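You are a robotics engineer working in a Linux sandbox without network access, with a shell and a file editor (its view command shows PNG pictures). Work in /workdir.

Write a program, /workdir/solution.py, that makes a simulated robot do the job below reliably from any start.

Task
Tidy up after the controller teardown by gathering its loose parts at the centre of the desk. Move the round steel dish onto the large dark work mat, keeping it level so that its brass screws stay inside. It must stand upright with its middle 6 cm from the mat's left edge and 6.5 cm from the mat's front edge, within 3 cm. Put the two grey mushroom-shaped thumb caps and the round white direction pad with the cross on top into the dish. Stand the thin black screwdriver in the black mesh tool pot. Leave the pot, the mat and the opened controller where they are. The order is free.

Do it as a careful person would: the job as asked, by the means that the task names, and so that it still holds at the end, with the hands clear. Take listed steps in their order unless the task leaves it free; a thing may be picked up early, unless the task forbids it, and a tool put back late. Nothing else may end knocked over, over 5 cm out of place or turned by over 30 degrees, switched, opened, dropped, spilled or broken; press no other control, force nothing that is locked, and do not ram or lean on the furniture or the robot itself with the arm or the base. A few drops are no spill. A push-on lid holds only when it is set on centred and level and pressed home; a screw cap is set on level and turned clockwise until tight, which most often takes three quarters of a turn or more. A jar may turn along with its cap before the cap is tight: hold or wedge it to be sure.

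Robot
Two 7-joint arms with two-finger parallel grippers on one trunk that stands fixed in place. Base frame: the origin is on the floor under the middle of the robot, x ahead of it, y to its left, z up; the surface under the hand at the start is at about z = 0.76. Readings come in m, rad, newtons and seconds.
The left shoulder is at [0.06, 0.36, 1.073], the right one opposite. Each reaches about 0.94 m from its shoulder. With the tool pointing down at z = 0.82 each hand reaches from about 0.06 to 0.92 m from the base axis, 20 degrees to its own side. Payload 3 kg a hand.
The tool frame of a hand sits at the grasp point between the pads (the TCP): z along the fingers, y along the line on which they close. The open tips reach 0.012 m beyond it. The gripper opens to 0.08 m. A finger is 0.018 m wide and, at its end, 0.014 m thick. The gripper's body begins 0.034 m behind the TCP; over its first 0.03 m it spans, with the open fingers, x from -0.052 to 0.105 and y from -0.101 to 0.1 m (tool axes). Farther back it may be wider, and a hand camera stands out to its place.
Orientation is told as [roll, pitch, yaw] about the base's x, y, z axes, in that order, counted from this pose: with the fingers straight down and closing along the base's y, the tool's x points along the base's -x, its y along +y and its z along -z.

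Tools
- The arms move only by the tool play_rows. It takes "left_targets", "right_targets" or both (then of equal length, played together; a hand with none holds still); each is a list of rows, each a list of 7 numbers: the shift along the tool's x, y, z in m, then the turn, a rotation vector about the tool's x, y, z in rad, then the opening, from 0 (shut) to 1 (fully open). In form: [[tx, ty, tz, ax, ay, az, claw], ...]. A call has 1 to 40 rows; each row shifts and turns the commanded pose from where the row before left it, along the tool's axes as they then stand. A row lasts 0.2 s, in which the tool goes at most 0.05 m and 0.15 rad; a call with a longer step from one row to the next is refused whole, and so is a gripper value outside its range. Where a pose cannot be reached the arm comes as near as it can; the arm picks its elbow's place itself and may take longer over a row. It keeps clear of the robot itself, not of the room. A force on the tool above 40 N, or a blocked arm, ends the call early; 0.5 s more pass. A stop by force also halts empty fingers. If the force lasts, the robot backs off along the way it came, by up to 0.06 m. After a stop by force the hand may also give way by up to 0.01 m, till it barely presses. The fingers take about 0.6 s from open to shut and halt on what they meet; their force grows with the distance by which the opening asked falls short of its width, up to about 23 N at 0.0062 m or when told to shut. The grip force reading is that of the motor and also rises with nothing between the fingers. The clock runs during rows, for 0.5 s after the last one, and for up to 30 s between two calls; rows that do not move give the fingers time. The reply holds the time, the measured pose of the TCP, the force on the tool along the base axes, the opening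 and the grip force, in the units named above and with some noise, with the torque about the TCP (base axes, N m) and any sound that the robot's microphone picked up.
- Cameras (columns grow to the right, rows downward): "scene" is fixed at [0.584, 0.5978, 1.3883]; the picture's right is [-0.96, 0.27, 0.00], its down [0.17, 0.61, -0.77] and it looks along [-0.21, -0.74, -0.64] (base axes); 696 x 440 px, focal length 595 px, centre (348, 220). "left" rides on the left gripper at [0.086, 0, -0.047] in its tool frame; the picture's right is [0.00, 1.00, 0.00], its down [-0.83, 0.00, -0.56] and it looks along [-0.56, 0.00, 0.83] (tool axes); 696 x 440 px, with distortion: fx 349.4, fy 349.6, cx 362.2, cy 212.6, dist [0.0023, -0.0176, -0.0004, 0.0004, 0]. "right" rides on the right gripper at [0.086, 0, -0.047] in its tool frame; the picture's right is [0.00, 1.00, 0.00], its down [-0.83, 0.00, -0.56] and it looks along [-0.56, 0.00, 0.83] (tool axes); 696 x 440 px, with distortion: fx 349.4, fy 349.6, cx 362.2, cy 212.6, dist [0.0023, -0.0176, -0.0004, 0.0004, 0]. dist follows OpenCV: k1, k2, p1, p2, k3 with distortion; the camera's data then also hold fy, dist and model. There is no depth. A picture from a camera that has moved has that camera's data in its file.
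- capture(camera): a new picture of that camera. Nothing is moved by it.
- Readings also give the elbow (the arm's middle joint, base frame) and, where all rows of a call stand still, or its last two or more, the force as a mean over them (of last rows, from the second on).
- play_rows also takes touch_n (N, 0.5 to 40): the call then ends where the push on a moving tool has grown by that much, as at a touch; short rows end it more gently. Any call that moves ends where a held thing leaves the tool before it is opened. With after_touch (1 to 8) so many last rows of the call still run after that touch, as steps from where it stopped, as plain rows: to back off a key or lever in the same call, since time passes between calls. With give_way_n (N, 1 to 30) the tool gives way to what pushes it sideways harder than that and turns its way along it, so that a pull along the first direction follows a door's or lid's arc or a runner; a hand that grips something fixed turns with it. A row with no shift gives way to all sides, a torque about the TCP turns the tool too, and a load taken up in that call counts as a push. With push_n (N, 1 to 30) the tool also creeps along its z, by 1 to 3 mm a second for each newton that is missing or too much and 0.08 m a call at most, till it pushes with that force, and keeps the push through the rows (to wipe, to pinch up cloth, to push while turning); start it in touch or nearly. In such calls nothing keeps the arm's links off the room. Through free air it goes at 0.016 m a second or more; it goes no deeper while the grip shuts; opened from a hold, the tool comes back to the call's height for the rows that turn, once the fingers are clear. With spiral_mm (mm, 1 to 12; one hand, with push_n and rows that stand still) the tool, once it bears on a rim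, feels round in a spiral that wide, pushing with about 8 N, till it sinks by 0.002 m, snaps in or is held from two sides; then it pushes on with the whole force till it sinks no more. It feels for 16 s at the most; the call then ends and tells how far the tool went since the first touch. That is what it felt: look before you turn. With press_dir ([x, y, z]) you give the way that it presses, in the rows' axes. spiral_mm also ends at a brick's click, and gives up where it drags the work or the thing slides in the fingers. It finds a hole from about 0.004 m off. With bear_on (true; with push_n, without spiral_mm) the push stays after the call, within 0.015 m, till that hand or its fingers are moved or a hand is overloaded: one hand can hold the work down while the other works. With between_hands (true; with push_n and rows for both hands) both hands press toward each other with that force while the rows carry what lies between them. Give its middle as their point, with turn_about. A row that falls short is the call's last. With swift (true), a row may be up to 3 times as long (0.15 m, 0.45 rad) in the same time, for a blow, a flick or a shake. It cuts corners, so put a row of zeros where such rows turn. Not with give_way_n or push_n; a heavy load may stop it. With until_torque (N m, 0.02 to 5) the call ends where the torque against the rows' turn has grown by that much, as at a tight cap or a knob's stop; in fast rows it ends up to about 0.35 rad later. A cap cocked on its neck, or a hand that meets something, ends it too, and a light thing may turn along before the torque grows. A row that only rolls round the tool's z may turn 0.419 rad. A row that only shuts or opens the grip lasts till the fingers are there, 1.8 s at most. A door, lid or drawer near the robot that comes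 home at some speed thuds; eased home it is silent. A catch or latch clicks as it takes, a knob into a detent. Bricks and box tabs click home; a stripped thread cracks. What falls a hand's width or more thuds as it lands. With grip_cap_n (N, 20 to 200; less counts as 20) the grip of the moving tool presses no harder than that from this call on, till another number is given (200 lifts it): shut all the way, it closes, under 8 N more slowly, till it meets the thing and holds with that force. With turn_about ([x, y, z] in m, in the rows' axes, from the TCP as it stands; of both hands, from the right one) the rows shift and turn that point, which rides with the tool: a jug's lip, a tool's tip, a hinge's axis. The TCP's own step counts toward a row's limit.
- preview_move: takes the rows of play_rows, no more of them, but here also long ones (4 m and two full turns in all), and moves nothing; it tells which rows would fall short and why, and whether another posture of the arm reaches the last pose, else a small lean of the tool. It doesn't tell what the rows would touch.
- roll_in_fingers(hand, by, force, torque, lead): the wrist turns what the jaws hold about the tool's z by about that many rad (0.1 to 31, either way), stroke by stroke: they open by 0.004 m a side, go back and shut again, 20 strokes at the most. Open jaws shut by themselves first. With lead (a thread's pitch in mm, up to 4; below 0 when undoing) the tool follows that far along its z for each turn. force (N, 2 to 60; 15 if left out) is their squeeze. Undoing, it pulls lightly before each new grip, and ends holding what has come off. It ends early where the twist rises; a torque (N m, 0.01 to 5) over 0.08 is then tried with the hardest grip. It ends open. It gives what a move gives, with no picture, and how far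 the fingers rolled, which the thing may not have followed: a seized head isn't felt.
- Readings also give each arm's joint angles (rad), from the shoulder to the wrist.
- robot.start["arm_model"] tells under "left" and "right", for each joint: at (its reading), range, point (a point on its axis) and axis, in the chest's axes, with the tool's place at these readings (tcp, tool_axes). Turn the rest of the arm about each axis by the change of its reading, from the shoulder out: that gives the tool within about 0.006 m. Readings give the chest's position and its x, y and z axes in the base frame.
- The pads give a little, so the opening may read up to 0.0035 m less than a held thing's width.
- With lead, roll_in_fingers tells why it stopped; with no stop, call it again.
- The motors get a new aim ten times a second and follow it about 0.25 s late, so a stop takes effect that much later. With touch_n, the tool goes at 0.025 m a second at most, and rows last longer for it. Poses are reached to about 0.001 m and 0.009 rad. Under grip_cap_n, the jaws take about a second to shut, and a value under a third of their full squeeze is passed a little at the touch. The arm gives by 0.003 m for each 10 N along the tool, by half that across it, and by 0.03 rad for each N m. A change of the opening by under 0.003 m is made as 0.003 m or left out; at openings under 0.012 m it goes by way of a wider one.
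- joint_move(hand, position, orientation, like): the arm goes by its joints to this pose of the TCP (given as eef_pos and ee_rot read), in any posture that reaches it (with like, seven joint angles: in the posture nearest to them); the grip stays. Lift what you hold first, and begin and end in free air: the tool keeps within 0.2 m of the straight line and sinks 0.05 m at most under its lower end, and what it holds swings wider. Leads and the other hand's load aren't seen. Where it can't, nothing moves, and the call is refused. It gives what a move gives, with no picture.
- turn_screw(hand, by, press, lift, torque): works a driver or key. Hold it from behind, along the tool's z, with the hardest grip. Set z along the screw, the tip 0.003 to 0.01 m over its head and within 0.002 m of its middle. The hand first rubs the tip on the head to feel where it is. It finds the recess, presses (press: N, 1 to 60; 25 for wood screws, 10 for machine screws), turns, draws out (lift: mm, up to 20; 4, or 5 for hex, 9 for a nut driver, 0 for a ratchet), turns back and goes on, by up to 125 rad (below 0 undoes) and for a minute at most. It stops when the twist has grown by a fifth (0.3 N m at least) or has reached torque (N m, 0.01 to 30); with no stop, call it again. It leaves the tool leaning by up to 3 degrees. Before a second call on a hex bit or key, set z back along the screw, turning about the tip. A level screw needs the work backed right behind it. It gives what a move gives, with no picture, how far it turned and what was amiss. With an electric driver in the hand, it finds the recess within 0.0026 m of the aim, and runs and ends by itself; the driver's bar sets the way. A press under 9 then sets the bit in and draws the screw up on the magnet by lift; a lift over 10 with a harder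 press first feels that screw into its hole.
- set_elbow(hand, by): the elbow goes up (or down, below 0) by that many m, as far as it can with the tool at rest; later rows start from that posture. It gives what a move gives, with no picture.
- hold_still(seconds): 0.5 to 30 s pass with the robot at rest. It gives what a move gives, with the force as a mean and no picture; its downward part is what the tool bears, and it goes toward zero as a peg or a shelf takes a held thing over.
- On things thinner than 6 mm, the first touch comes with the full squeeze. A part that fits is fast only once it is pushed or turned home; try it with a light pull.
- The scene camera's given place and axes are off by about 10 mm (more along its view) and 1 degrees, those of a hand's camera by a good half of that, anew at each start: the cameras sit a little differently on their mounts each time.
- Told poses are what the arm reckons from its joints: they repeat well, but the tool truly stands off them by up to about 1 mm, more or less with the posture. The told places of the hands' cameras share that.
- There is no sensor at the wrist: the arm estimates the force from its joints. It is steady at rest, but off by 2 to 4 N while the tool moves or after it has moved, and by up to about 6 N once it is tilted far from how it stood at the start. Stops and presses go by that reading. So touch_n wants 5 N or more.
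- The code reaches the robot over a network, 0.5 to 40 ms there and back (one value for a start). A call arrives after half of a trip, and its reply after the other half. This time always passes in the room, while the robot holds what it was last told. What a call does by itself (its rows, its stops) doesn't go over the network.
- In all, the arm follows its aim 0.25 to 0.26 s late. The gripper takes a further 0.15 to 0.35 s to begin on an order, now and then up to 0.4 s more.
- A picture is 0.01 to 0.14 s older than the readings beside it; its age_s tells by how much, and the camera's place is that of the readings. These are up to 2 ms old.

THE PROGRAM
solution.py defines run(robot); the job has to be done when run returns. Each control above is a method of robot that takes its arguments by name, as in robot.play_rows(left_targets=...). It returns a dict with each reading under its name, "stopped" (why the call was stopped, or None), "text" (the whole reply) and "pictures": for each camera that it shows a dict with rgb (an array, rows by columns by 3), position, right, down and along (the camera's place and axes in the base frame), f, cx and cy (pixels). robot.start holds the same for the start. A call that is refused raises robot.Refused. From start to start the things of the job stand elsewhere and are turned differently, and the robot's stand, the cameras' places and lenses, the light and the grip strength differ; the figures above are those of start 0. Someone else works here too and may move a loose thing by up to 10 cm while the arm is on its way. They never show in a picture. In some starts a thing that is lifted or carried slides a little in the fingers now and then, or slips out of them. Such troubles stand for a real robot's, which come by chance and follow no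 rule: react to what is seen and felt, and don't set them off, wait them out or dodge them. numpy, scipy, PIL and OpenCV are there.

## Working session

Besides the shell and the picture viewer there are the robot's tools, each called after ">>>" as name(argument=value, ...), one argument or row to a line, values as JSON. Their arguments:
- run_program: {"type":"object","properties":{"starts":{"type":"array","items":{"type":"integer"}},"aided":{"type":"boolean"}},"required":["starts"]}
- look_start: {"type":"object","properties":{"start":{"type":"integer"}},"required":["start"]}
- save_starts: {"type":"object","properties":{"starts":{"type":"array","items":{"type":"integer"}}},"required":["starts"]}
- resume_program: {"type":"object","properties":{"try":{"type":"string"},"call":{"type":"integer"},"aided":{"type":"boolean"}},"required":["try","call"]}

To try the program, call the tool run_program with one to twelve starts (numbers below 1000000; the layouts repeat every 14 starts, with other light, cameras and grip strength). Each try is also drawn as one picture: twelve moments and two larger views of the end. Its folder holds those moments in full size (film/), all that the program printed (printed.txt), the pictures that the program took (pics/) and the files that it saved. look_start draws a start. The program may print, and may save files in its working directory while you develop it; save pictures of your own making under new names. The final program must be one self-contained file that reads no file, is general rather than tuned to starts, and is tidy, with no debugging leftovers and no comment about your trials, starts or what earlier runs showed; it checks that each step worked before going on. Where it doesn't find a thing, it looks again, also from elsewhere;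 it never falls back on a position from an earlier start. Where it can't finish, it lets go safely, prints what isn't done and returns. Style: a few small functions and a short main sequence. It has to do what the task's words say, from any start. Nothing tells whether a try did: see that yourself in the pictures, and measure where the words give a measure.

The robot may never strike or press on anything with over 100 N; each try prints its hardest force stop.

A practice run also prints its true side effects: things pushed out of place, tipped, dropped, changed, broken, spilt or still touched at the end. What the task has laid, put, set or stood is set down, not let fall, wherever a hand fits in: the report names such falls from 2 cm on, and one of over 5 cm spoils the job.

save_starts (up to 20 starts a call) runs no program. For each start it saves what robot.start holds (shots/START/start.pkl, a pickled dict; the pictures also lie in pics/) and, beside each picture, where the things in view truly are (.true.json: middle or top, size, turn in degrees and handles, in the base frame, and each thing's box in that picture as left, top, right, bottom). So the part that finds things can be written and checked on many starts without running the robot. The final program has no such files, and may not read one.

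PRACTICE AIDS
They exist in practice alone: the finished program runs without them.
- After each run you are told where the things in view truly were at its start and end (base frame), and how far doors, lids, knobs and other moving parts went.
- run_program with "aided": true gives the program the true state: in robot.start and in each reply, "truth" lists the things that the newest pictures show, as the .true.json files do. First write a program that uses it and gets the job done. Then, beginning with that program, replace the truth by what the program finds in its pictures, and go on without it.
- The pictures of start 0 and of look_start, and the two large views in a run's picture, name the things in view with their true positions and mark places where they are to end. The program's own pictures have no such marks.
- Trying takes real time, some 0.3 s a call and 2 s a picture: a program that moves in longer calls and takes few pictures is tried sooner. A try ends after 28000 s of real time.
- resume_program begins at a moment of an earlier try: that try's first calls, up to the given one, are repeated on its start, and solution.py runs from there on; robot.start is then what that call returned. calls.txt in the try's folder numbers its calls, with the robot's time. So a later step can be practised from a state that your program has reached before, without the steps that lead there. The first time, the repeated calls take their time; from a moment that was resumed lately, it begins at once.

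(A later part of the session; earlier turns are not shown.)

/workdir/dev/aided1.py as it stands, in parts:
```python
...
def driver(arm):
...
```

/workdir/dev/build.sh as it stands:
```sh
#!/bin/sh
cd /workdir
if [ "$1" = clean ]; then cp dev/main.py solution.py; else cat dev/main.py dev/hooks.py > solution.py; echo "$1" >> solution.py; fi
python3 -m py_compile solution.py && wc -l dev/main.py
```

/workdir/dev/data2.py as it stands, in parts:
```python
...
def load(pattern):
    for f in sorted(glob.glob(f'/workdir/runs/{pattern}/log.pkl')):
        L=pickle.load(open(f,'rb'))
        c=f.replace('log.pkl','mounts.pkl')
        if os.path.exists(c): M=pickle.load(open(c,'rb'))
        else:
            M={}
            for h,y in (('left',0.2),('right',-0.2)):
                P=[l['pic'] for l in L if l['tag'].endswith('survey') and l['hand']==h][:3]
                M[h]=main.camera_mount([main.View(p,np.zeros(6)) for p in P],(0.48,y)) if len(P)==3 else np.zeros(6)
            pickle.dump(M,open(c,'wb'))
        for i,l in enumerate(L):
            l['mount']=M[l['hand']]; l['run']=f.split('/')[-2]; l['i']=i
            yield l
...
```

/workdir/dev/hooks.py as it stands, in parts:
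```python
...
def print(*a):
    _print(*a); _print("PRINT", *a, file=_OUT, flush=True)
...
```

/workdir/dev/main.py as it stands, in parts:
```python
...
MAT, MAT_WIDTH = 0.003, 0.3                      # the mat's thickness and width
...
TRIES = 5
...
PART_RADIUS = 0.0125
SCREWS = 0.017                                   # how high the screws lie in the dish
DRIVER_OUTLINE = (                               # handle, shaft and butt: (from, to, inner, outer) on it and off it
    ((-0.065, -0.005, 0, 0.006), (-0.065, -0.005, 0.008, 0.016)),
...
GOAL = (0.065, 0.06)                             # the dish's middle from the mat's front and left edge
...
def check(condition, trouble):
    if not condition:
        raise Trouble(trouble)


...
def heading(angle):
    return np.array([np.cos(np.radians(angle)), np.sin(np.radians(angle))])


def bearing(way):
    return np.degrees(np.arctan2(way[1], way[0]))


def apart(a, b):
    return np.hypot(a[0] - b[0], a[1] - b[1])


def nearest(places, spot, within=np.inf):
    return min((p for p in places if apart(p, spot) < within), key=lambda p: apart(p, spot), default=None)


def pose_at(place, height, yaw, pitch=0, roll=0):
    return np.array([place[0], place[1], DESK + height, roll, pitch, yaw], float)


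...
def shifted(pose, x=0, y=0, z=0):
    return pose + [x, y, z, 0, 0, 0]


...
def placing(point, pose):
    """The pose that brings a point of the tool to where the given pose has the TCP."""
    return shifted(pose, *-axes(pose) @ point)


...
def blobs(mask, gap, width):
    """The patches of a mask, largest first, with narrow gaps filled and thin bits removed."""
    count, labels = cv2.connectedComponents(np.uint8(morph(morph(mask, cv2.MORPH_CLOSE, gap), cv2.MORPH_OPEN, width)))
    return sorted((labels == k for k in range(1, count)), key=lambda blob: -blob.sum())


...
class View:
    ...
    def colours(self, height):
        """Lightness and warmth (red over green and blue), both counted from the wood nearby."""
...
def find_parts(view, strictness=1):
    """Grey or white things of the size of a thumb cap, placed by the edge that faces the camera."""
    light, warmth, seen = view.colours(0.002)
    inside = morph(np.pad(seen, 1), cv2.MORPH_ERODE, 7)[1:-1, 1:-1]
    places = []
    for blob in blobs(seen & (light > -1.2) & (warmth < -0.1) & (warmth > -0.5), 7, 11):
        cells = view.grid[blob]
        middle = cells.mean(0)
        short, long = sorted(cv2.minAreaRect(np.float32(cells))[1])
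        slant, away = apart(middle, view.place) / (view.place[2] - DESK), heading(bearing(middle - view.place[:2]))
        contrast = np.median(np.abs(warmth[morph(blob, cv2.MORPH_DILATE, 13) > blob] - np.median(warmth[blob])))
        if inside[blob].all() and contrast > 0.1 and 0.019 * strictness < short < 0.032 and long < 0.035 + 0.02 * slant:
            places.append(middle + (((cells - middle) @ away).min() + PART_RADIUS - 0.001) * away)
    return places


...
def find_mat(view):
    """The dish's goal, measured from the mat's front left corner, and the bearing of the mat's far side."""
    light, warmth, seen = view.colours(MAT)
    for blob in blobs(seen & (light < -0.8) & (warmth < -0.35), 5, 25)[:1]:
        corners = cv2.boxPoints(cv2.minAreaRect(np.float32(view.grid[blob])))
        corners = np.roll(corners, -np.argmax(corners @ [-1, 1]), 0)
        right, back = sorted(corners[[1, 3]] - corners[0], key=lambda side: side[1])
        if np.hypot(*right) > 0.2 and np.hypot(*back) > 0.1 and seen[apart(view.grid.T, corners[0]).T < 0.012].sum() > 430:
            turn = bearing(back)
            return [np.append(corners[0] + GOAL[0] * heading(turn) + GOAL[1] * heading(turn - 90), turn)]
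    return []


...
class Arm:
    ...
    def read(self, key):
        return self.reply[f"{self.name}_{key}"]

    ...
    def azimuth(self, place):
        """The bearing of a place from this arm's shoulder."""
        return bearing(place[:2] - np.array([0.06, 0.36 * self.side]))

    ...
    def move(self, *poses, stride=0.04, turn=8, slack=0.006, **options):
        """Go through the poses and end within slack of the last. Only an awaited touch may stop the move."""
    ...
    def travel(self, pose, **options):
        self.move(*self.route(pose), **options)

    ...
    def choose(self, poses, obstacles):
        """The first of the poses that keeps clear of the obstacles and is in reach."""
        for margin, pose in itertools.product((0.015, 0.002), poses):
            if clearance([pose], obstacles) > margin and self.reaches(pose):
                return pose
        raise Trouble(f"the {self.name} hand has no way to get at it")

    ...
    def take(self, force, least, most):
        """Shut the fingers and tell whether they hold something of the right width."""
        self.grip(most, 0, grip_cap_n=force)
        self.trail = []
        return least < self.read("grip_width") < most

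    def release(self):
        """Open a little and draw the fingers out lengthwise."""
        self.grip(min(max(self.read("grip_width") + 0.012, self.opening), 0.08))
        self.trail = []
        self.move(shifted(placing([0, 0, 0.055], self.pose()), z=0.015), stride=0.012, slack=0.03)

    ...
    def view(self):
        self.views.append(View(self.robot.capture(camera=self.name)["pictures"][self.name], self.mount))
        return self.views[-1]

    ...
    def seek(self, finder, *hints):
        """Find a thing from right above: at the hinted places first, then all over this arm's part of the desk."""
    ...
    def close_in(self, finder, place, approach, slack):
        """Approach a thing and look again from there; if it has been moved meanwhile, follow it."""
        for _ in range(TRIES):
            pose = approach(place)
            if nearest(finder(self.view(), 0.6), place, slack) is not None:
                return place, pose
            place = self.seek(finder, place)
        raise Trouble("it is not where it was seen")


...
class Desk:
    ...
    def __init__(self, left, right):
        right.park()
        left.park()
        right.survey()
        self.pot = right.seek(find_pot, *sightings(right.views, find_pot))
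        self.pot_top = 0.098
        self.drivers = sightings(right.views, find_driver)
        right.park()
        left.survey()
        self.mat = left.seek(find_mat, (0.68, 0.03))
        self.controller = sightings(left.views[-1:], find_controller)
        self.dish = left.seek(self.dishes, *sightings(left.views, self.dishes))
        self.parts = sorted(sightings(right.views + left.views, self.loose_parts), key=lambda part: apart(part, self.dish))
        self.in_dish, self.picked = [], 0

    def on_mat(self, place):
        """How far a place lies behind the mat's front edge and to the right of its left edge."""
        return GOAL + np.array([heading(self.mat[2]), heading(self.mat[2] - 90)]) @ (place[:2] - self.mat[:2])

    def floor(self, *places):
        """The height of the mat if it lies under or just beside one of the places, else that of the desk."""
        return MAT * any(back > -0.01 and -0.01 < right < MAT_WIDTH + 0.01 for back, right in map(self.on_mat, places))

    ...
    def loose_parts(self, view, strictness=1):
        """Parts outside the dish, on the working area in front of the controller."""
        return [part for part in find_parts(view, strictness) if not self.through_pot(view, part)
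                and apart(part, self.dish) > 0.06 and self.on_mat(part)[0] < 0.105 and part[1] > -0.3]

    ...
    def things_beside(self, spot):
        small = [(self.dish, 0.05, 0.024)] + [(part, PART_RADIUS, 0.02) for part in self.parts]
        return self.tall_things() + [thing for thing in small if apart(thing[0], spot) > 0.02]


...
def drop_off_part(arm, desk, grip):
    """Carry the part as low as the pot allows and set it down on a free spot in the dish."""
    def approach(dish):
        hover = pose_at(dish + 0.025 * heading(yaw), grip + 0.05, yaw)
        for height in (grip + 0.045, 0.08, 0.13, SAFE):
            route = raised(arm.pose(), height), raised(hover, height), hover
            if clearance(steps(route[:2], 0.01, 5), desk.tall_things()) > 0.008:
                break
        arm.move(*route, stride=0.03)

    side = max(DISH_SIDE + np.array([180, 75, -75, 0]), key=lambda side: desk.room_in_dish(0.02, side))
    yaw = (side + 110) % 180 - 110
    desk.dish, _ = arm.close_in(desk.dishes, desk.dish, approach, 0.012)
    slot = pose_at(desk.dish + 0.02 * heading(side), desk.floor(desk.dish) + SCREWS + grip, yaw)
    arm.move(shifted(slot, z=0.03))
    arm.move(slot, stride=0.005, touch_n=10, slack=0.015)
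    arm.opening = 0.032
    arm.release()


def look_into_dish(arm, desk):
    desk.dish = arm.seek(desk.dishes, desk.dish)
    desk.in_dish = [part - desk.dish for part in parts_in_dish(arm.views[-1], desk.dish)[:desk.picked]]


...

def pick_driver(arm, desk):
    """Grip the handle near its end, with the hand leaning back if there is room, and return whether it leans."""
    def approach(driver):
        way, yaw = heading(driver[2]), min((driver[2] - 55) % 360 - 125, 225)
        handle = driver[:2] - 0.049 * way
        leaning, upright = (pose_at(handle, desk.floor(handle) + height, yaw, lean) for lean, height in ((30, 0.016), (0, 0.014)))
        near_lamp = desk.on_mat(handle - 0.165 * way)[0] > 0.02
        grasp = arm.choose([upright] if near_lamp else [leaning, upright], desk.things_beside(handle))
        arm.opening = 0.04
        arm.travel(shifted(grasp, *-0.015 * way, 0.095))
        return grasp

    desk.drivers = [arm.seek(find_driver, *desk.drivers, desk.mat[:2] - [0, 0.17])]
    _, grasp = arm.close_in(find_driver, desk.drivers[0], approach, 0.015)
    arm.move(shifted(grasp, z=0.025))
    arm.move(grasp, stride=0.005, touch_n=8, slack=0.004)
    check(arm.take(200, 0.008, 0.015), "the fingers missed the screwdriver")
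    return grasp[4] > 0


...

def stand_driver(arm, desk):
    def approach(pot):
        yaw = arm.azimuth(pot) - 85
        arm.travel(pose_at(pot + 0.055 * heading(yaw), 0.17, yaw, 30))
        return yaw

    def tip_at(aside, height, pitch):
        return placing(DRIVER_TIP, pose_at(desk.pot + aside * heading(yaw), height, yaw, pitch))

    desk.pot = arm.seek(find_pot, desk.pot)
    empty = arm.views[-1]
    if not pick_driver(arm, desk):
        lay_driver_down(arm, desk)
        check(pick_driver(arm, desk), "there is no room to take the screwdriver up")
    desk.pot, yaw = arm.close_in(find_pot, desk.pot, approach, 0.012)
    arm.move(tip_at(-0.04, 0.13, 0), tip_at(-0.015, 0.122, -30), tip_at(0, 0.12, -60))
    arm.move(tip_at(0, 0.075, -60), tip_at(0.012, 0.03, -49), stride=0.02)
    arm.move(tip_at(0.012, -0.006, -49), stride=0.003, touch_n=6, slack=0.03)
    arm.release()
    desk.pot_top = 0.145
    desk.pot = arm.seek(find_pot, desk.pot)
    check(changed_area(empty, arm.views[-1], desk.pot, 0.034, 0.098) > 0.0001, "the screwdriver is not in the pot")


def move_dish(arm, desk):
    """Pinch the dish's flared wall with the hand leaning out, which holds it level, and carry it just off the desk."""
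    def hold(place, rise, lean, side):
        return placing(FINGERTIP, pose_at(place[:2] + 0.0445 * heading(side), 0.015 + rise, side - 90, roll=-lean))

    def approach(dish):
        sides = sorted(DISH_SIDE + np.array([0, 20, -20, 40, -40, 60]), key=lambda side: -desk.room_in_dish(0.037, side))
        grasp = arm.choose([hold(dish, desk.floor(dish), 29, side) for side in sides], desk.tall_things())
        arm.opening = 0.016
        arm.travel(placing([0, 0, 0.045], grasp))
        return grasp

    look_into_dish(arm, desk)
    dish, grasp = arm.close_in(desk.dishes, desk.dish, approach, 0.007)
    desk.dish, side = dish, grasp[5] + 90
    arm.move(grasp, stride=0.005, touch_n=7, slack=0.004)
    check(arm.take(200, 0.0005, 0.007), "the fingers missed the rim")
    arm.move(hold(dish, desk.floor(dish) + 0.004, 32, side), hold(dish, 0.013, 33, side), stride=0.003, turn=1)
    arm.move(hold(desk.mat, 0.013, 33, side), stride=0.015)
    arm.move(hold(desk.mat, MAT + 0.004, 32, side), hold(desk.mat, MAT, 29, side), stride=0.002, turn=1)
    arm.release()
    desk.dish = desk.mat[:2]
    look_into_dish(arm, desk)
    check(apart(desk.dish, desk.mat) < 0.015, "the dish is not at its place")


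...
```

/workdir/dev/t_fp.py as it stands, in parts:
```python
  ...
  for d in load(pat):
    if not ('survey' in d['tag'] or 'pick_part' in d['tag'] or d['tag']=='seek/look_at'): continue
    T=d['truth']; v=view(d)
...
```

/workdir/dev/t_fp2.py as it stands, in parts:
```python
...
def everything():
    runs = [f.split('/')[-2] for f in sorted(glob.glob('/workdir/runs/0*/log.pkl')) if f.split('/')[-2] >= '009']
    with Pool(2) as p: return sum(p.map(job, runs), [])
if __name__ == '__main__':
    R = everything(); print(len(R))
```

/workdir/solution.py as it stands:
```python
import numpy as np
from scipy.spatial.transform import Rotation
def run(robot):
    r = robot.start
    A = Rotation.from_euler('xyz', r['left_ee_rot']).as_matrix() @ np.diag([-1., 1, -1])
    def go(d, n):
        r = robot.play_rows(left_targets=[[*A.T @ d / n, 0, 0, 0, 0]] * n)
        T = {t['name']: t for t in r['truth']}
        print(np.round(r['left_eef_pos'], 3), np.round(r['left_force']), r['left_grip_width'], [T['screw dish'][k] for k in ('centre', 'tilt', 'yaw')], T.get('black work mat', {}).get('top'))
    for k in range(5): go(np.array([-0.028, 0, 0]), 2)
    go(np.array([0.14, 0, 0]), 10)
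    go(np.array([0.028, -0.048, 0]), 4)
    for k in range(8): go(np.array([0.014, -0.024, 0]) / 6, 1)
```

```bash
cd /workdir && python3 - <<'E'
s = open('dev/main.py').read()
def rep(a, b, n=1):
    global s
    assert s.count(a) == n, (s.count(a), a)
    s = s.replace(a, b)
rep('''SCREWS = 0.017                                   # how high the screws lie in the dish
''', '''DISH_FLOOR = 0.017                               # height of its inner floor, with the screws on it
''')
rep('+ SCREWS +', '+ DISH_FLOOR +')
rep('(light > -1.2) & (warmth < -0.1)', '(light > -2.4) & (warmth < -0.1)')
rep('0.019 * strictness < short', '0.015 * strictness < short')
rep('self.on_mat(part)[0] < 0.105', 'self.on_mat(part)[0] < 0.085')
rep('left.seek(find_mat, (0.68, 0.03))', 'left.seek(find_mat, (0.65, 0.03))')
rep('''        """Approach a thing and look again from there; if it has been moved meanwhile, follow it."""
        for _ in range(TRIES):
            pose = approach(place)
            if nearest(finder(self.view(), 0.6), place, slack) is not None:
                return place, pose
            place = self.seek(finder, place)
''', '''        """Approach a thing and look again from there, or failing that from above; if it has been moved, follow it."""
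        confirmed = False
        for _ in range(TRIES):
            pose = approach(place)
            if confirmed or nearest(finder(self.view(), 0.6), place, slack) is not None:
                return place, pose
            before, place = place, self.seek(finder, place)
            confirmed = apart(before, place) < slack
''')
a, b = s.index('def pick_driver('), s.index('def stand_driver(')
s = s[:a] + '''def driver_grasps(desk, driver):
    """Ways to grip the lying screwdriver; only the first, leaning back at the handle's end, can turn it upright."""
    leans, spots = ((30, 0.016), (0, 0.014), (-30, 0.016)), (-0.049, -0.02, 0.02, 0.045)
    for turn, (lean, height), along in itertools.product((180, 0), leans, spots):
        place = driver[:2] + along * heading(driver[2])
        yield pose_at(place, desk.floor(place) + height, min((driver[2] + turn + 125) % 360 - 125, 225), lean)


def pick_driver(arm, desk):
    """Grip the screwdriver, and return whether it is held so that it can be turned upright."""
    def approach(driver):
        grasps = list(driver_grasps(desk, driver))
        clear_of_lamp = [pose for pose in grasps if pose[4] == 0 or desk.on_mat(placing([0, 0, 0.33], pose))[0] < 0.02]
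        grasp = arm.choose(clear_of_lamp, desk.things_beside(driver))
        arm.opening = 0.04
        arm.travel(shifted(grasp, *0.015 * heading(grasp[5]), 0.095))
        return grasp, grasp is grasps[0]

    desk.drivers = [arm.seek(find_driver, *desk.drivers, desk.mat[:2] - [0, 0.17])]
    _, (grasp, by_the_end) = arm.close_in(find_driver, desk.drivers[0], approach, 0.015)
    arm.move(shifted(grasp, z=0.025))
    arm.move(grasp, stride=0.005, touch_n=8, slack=0.004)
    check(arm.take(200, 0.002, 0.015), "the fingers missed the screwdriver")
    return by_the_end


def lay_driver_down(arm, desk):
    """Set the screwdriver down in the open, turned so that the leaning hand can get at it."""
    spots = [np.array([desk.mat[0] - 0.26, y]) for y in (-0.2, -0.1, 0, 0.1)]
    spot = max(spots, key=lambda spot: min(apart(spot, desk.pot), apart(spot, desk.dish), 0.25))
    pose = pose_at(spot, 0.015, arm.azimuth(spot) - 105, arm.pose()[4])
    arm.travel(shifted(pose, z=0.025))
    arm.move(pose, stride=0.005, touch_n=8, slack=0.01)
    arm.opening = 0.04
    arm.release()
    desk.drivers = [spot]


''' + s[b:]
rep("hold(desk.mat, 0.013, 33, side), stride=0.015)", "hold(desk.mat, 0.013, 33, side), stride=0.008)")
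rep('''    desk.dish = desk.mat[:2]
    look_into_dish(arm, desk)
''', '''    desk.mat = arm.seek(find_mat, desk.mat)
    desk.dish = arm.seek(desk.dishes, desk.mat)
''')
open('dev/main.py', 'w').write(s)
E
cd dev; python3 - <<'E'
from data2 import *
from main import *
for l in load('01[178]_*'):
    if l['tag'].startswith('move_dish') and apart(l['truth']['dish']['centre'], l['truth']['mat']['top'])<0.03:
        m=find_mat(view(l)); print(l['run'][-2:], m and ((m[0][:2]-l['truth']['mat']['top'][:2])*1000).round(), m and round(m[0][2],1), end=' | ')
E
cd ..; dev/build.sh "_FAULTS.update({'gather_parts/drop_off_part/close_in/approach': 3, 'stand_driver/close_in/approach/travel': 1})"
```

```text
28 [-0. -2.] 0.5 | 29 [ 0. -3.] 0.0 | 30 [ 0. -2.] 0.9 | 31 [ 1. -2.] 0.0 | 32 [  0. -80.] 0.0 | 33 [  2. -67.] 0.0 | 34 [  3. -63.] 1.4 | 35 [-0. -0.] -0.6 | 36 [ 0. -1.] 0.0 | 37 [2. 2.] 0.0 | 38 [ 1. -1.] -0.4 | 39 [0. 0.] -0.3 | 40 [ 1. -1.] 0.0 | 41 [ 1. -2.] 0.0 | 42 [-0. -2.] 0.0 | 43 [  2. -72.] 0.0 | 44 [ 1. -1.] 0.0 | 45 [-0. -1.] 0.0 | 46 [ 0. -2.] 0.0 | 47 [] [] | 47 [] [] | 47 [] [] | 47 [60. 24.] -41.5 | 47 [] [] | 47 [ 0. -1.] 0.0 | 48 [ 1. -1.] 0.0 | 49 [ 2. -3.] 4.8 | 50 [ 1. -2.] 0.0 | 55 [53. 27.] -39.1 | 689 dev/main.py
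```

```bash
cd /workdir/dev; cat > t_mat.py <<'E'
from data2 import *
from main import *
from multiprocessing import Pool
def fm(view, gap, width, pre):
    light, warmth, seen = pre
    for blob in blobs(seen & (light < -0.8) & (warmth < -0.35), gap, width)[:1]:
        corners = cv2.boxPoints(cv2.minAreaRect(np.float32(view.grid[blob])))
        corners = np.roll(corners, -np.argmax(corners @ [-1, 1]), 0)
        right, back = sorted(corners[[1, 3]] - corners[0], key=lambda side: side[1])
        if np.hypot(*right) > 0.2 and np.hypot(*back) > 0.1 and seen[apart(view.grid.T, corners[0]).T < 0.012].sum() > 430:
            turn = bearing(back)
            return np.append(corners[0] + GOAL[0] * heading(turn) + GOAL[1] * heading(turn - 90), turn)
V = [(5,25),(5,15),(5,9),(3,7),(3,5)]
def job(run):
    out = []
    L = list(load(run))
    for l in L:
        first = l['tag'] == 'seek/look_at' and l['hand'] == 'left' and abs(l['pose'][0] - .64) < .06 and abs(l['pose'][1]) < .1
        if first or l is L[-1]:
            v = view(l); pre = v.colours(MAT)
            e = [fm(v, g, w, pre) for g, w in V]
            out.append((run, l['i'], first, [None if m is None else np.r_[(m[:2] - l['truth']['mat']['top'][:2]) * 1000, m[2] - l['truth']['mat']['yaw'] - 90] for m in e]))
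    return out
if __name__ == '__main__':
    runs = [f.split('/')[-2] for f in sorted(glob.glob('/workdir/runs/0*/log.pkl')) if f.split('/')[-2] >= '009' and os.path.exists(f.replace('log.pkl', 'mounts.pkl'))]
    with Pool(2) as p: R = sum(p.map(job, runs), [])
    for k, v in enumerate(V):
        for first in (True, False):
            E = [(r[0][-2:], r[3][k]) for r in R if r[2] == first]
            G = np.array([e for _, e in E if e is not None and np.hypot(*e[:2]) < 7])
            print(v, 'empty' if first else 'dish', len(E), 'none', [n for n, e in E if e is None], 'bad', [(n, e.round()) for n, e in E if e is not None and np.hypot(*e[:2]) >= 7], G.mean(0).round(1), G.std(0).round(1))
E
python3 t_mat.py
```

```text
(5, 25) empty 69 none ['21', '21', '29', '29', '32', '32', '35', '35', '43', '43', '46', '46', '49', '49'] bad [] [ 0.7 -1.9  0.1] [0.8 1.3 0.4]
(5, 25) dish 32 none [] bad [('27', array([  3., -66.,   0.])), ('32', array([  0., -80.,   0.])), ('33', array([  2., -67.,   0.])), ('34', array([  3., -63.,   1.])), ('43', array([  2., -72.,   0.])), ('55', array([ 53.,  27., -39.]))] [ 0.5 -1.4 -0. ] [0.9 1.5 0.2]
(5, 15) empty 69 none ['21', '21', '29', '29', '32', '32', '35', '35', '43', '43', '46', '46', '49', '49'] bad [] [ 0.7 -0.7  0.1] [0.8 1.3 0.3]
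(5, 15) dish 32 none [] bad [] [ 0.7 -0.2  0. ] [0.9 1.5 0.3]
(5, 9) empty 69 none ['21', '21', '29', '29', '32', '32', '35', '35', '43', '43', '46', '46', '49', '49'] bad [('26', array([ 1., 38.,  0.])), ('37', array([1., 7., 0.])), ('40', array([1., 7., 0.]))] [0.7 3.3 0. ] [0.9 1.5 0.4]
(5, 9) dish 32 none [] bad [('37', array([1., 8., 0.])), ('39', array([ 0.,  7., -0.]))] [ 0.7  3.7 -0. ] [0.9 2.  0.3]
(3, 7) empty 69 none ['21', '21', '29', '29', '32', '32', '35', '35', '43', '43', '46', '46', '49', '49'] bad [('20', array([ 2., 40.,  0.])), ('20', array([ 1., 43.,  0.])), ('21', array([-1., 40.,  1.])), ('22', array([ 2., 31., -0.])), ('23', array([-1., 32.,  0.])), ('24', array([ 2., 34.,  0.])), ('24', array([ 1., 37.,  0.])), ('25', array([-1., 37.,  0.])), ('25', array([-1., 36.,  0.])), ('26', array([ 1., 47.,  0.])), ('26', array([ 1., 43.,  0.])), ('27', array([ 1., 14.,  0.])), ('27', array([ 3., 38.,  0.])), ('28', array([0., 9., 1.])), ('28', array([-0., 37.,  0.])), ('29', array([0., 9., 0.])), ('30', array([ 2., 38., -0.])), ('30', array([ 1., 23., -0.])), ('31', array([ 1., 42.,  0.])), ('31', array([ 1., 43.,  0.])), ('33', array([ 2., 42.,  0.])), ('34', array([-1., 36.,  1.])), ('34', array([ 1., 37.,  1.])), ('35', array([ 0., 29., -1.])), ('36', array([-0., 37.,  0.])), ('36', array([ 1., 37., -0.])), ('37', array([ 2., 39.,  0.])), ('37', array([ 1., 38.,  0.])), ('38', array([ 1., 37., -0.])), ('38', array([ 0., 38.,  0.])), ('39', array([-1., 43.,  0.])), ('39', array([-0., 39., -0.])), ('40', array([ 1., 44.,  0.])), ('40', array([ 1., 37.,  0.])), ('41', array([ 1., 37., -0.])), ('41', array([ 1., 38.,  0.])), ('42', array([ 1., 41.,  0.])), ('42', array([ 1., 39.,  0.])), ('43', array([1., 8., 0.])), ('44', array([ 0., 44.,  0.])), ('44', array([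 1., 42.,  0.])), ('45', array([ 1., 42.,  0.])), ('45', array([ 1., 39.,  0.])), ('46', array([ 0., 35.,  0.])), ('47', array([-0., 11.,  0.])), ('48', array([-0., 37.,  0.])), ('48', array([ 1., 41.,  0.])), ('49', array([ 2., 39.,  0.])), ('50', array([ 1., 34.,  0.])), ('50', array([ 1., 39.,  0.])), ('55', array([ 1., 40.,  0.])), ('55', array([ 1., 42.,  0.]))] [ 0.7  4.8 -0. ] [0.6 1.6 0.4]
(3, 7) dish 32 none [] bad [('20', array([ 1., 43.,  0.])), ('21', array([-2., 44.,  1.])), ('22', array([ 1., 35.,  0.])), ('23', array([-0., 35.,  0.])), ('24', array([ 2., 39.,  0.])), ('25', array([ 0., 41., -0.])), ('26', array([ 0., 45.,  0.])), ('27', array([ 3., 39.,  0.])), ('28', array([ 1., 43.,  0.])), ('29', array([0., 8., 0.])), ('30', array([-0., 21., -0.])), ('31', array([ 1., 42.,  0.])), ('33', array([ 2., 42.,  0.])), ('34', array([ 1., 37.,  1.])), ('35', array([ 0., 18., -1.])), ('36', array([ 0., 41.,  0.])), ('37', array([ 1., 44.,  0.])), ('38', array([ 1., 42., -0.])), ('39', array([ 0., 41., -0.])), ('40', array([ 1., 41.,  0.])), ('41', array([ 1., 42.,  0.])), ('42', array([-0., 43.,  0.])), ('44', array([ 1., 44.,  0.])), ('45', array([-0., 42.,  0.])), ('46', array([ 0., 39.,  0.])), ('47', array([ 0., 39.,  0.])), ('48', array([ 1., 44.,  0.])), ('50', array([ 1., 39.,  0.])), ('55', array([ 2., 41.,  0.]))] [ 0.9  6.  -0.1] [0.6 0.6 0.1]
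(3, 5) empty 69 none ['21', '21', '29', '29', '32', '32', '35', '35', '43', '43', '46', '46', '49', '49'] bad [('20', array([ 2., 43.,  0.])), ('20', array([ 1., 43.,  0.])), ('21', array([-1., 45.,  1.])), ('22', array([ 2., 40., -1.])), ('22', array([ 2., 40., -0.])), ('23', array([-0., 38.,  1.])), ('23', array([-1., 35.,  0.])), ('24', array([ 2., 39.,  0.])), ('24', array([ 1., 42.,  0.])), ('25', array([-1., 43.,  0.])), ('25', array([-1., 43.,  0.])), ('26', array([ 1., 47.,  0.])), ('26', array([ 1., 44.,  0.])), ('27', array([ 1., 40.,  0.])), ('27', array([ 3., 40.,  0.])), ('28', array([-0., 41.,  1.])), ('28', array([-0., 42.,  0.])), ('29', array([ 0., 41.,  0.])), ('30', array([ 2., 41., -0.])), ('30', array([ 1., 41., -0.])), ('31', array([ 1., 42.,  0.])), ('31', array([ 1., 44.,  0.])), ('32', array([ 1., 39.,  0.])), ('33', array([ 2., 43.,  0.])), ('34', array([-1., 41.,  1.])), ('34', array([ 1., 39.,  1.])), ('35', array([ 1., 46., -1.])), ('36', array([-0., 42.,  0.])), ('36', array([ 1., 43., -0.])), ('37', array([ 2., 44.,  0.])), ('37', array([ 1., 46.,  0.])), ('38', array([ 1., 44., -0.])), ('38', array([ 0., 42.,  0.])), ('39', array([-1., 43.,  0.])), ('39', array([-0., 45., -0.])), ('40', array([ 1., 44.,  0.])), ('40', array([ 1., 44.,  0.])), ('41', array([ 1., 42., -0.])), ('41', array([ 1., 43.,  0.])), ('42', array([ 1., 42.,  0.])), ('42', array([ 1., 42.,  0.])), ('43', array([ 1., 42.,  0.])), ('44', array([ 0., 44.,  0.])), ('44', array([ 1., 43.,  0.])), ('45', array([ 1., 44.,  0.])), ('45', array([ 1., 43.,  0.])), ('46', array([ 0., 43.,  0.])), ('47', array([-0., 43.,  0.])), ('48', array([-0., 42.,  0.])), ('48', array([ 1., 42.,  0.])), ('49', array([ 2., 44.,  0.])), ('50', array([ 1., 43.,  0.])), ('50', array([ 1., 43.,  0.])),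 ('55', array([ 1., 44.,  0.])), ('55', array([ 1., 44.,  0.]))] nan nan
(3, 5) dish 32 none [] bad [('20', array([ 1., 43.,  0.])), ('21', array([-2., 46.,  1.])), ('22', array([ 1., 40.,  0.])), ('23', array([-0., 41.,  0.])), ('24', array([ 2., 43.,  0.])), ('25', array([ 0., 44., -0.])), ('26', array([ 0., 45.,  0.])), ('27', array([ 3., 40.,  0.])), ('28', array([ 1., 43.,  0.])), ('29', array([ 0., 42.,  0.])), ('30', array([-0., 38., -0.])), ('31', array([ 1., 43.,  0.])), ('32', array([ 0., 40.,  0.])), ('33', array([ 2., 44.,  0.])), ('34', array([ 1., 38.,  1.])), ('35', array([ 0., 45., -1.])), ('36', array([ 0., 42.,  0.])), ('37', array([ 1., 46.,  0.])), ('38', array([ 1., 43., -0.])), ('39', array([ 0., 45., -0.])), ('40', array([ 1., 44.,  0.])), ('41', array([ 1., 43.,  0.])), ('42', array([-0., 43.,  0.])), ('43', array([ 2., 42.,  0.])), ('44', array([ 1., 44.,  0.])), ('45', array([-0., 43.,  0.])), ('46', array([ 0., 43.,  0.])), ('47', array([ 0., 44.,  0.])), ('48', array([ 1., 44.,  0.])), ('49', array([-2., 43., -0.])), ('50', array([ 1., 43.,  0.])), ('55', array([ 2., 44.,  0.]))] nan nan/workdir/dev/t_mat.py:31: RuntimeWarning: Mean of empty slice.
  print(v, 'empty' if first else 'dish', len(E), 'none', [n for n, e in E if e is None], 'bad', [(n, e.round()) for n, e in E if e is not None and np.hypot(*e[:2]) >= 7], G.mean(0).round(1), G.std(0).round(1))
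numpy/_core/_methods.py:144: RuntimeWarning: invalid value encountered in scalar divide
  ret = ret.dtype.type(ret / rcount)
numpy/_core/_methods.py:222: RuntimeWarning: Degrees of freedom <= 0 for slice
  ret = _var(a, axis=axis, dtype=dtype, out=out, ddof=ddof,
numpy/_core/_methods.py:180: RuntimeWarning: invalid value encountered in divide
  arrmean = um.true_divide(arrmean, div, out=arrmean,
numpy/_core/_methods.py:214: RuntimeWarning: invalid value encountered in scalar divide
  ret = ret.dtype.type(ret / rcount)
```

```bash
cd /workdir && python3 - <<'E'
s = open('dev/main.py').read()
def rep(a, b, n=1):
    global s
    assert s.count(a) == n, (s.count(a), a)
    s = s.replace(a, b)
rep("(warmth < -0.35), 5, 25)[:1]", "(warmth < -0.35), 5, 15)[:1]")
rep('''    desk.mat = arm.seek(find_mat, desk.mat)
    desk.dish = arm.seek(desk.dishes, desk.mat)
''', '''    desk.dish = arm.seek(desk.dishes, desk.mat)
    desk.mat = next((mat for mat in find_mat(arm.views[-1]) if apart(mat, desk.mat) < 0.04), desk.mat)
''')
open('dev/main.py', 'w').write(s)
E
grep -h parts_in_dish runs/018_start49/out.txt | tail -1; grep -h parts_in_dish runs/018_start55/out.txt | tail -3; grep -h -A3 "FAULT gather" runs/018_start55/out.txt | cut -c1-200; dev/build.sh "_FAULTS.update({'gather_parts/drop_off_part/close_in/approach': 3, 'stand_driver/close_in/approach/travel': 1})"
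```

```text
      parts_in_dish [array([0.659, 0.049]), array([0.625, 0.038])] score [0.44 0.44 0.33 0.23] err 
      parts_in_dish [array([0.678, 0.193]), array([0.656, 0.211]), array([0.705, 0.21 ])] score [0.48 0.44 0.35 0.29] err 
      parts_in_dish [array([0.722, 0.059]), array([0.699, 0.074]), array([0.749, 0.075])] score [0.46 0.4  0.36 0.08] err 
      parts_in_dish [array([ 0.745, -0.022]), array([ 0.779, -0.008]), array([ 0.722, -0.009])] score [0.41 0.38 0.37 0.1 ] err 
PRINT FAULT gather_parts/drop_off_part/close_in/approach [0.6934, 0.2294, 0.8883]
139 232.2 l gather_parts/drop_off_part/close_in/approach [0.693 0.229 0.889] [-0.  0. 35.] w 0.0 F [ 0. -0.  1.] q567 [-0.2  0.8  1. ] injected: the held thing left the tool 
        T cap1 [0.703, 0.214, 0.784] yaw 33.0 tilt 98 in tool [ 0.    -0.018  0.105]
PRINT Trouble in putting the parts in the dish: injected: the held thing left the tool
689 dev/main.py
```

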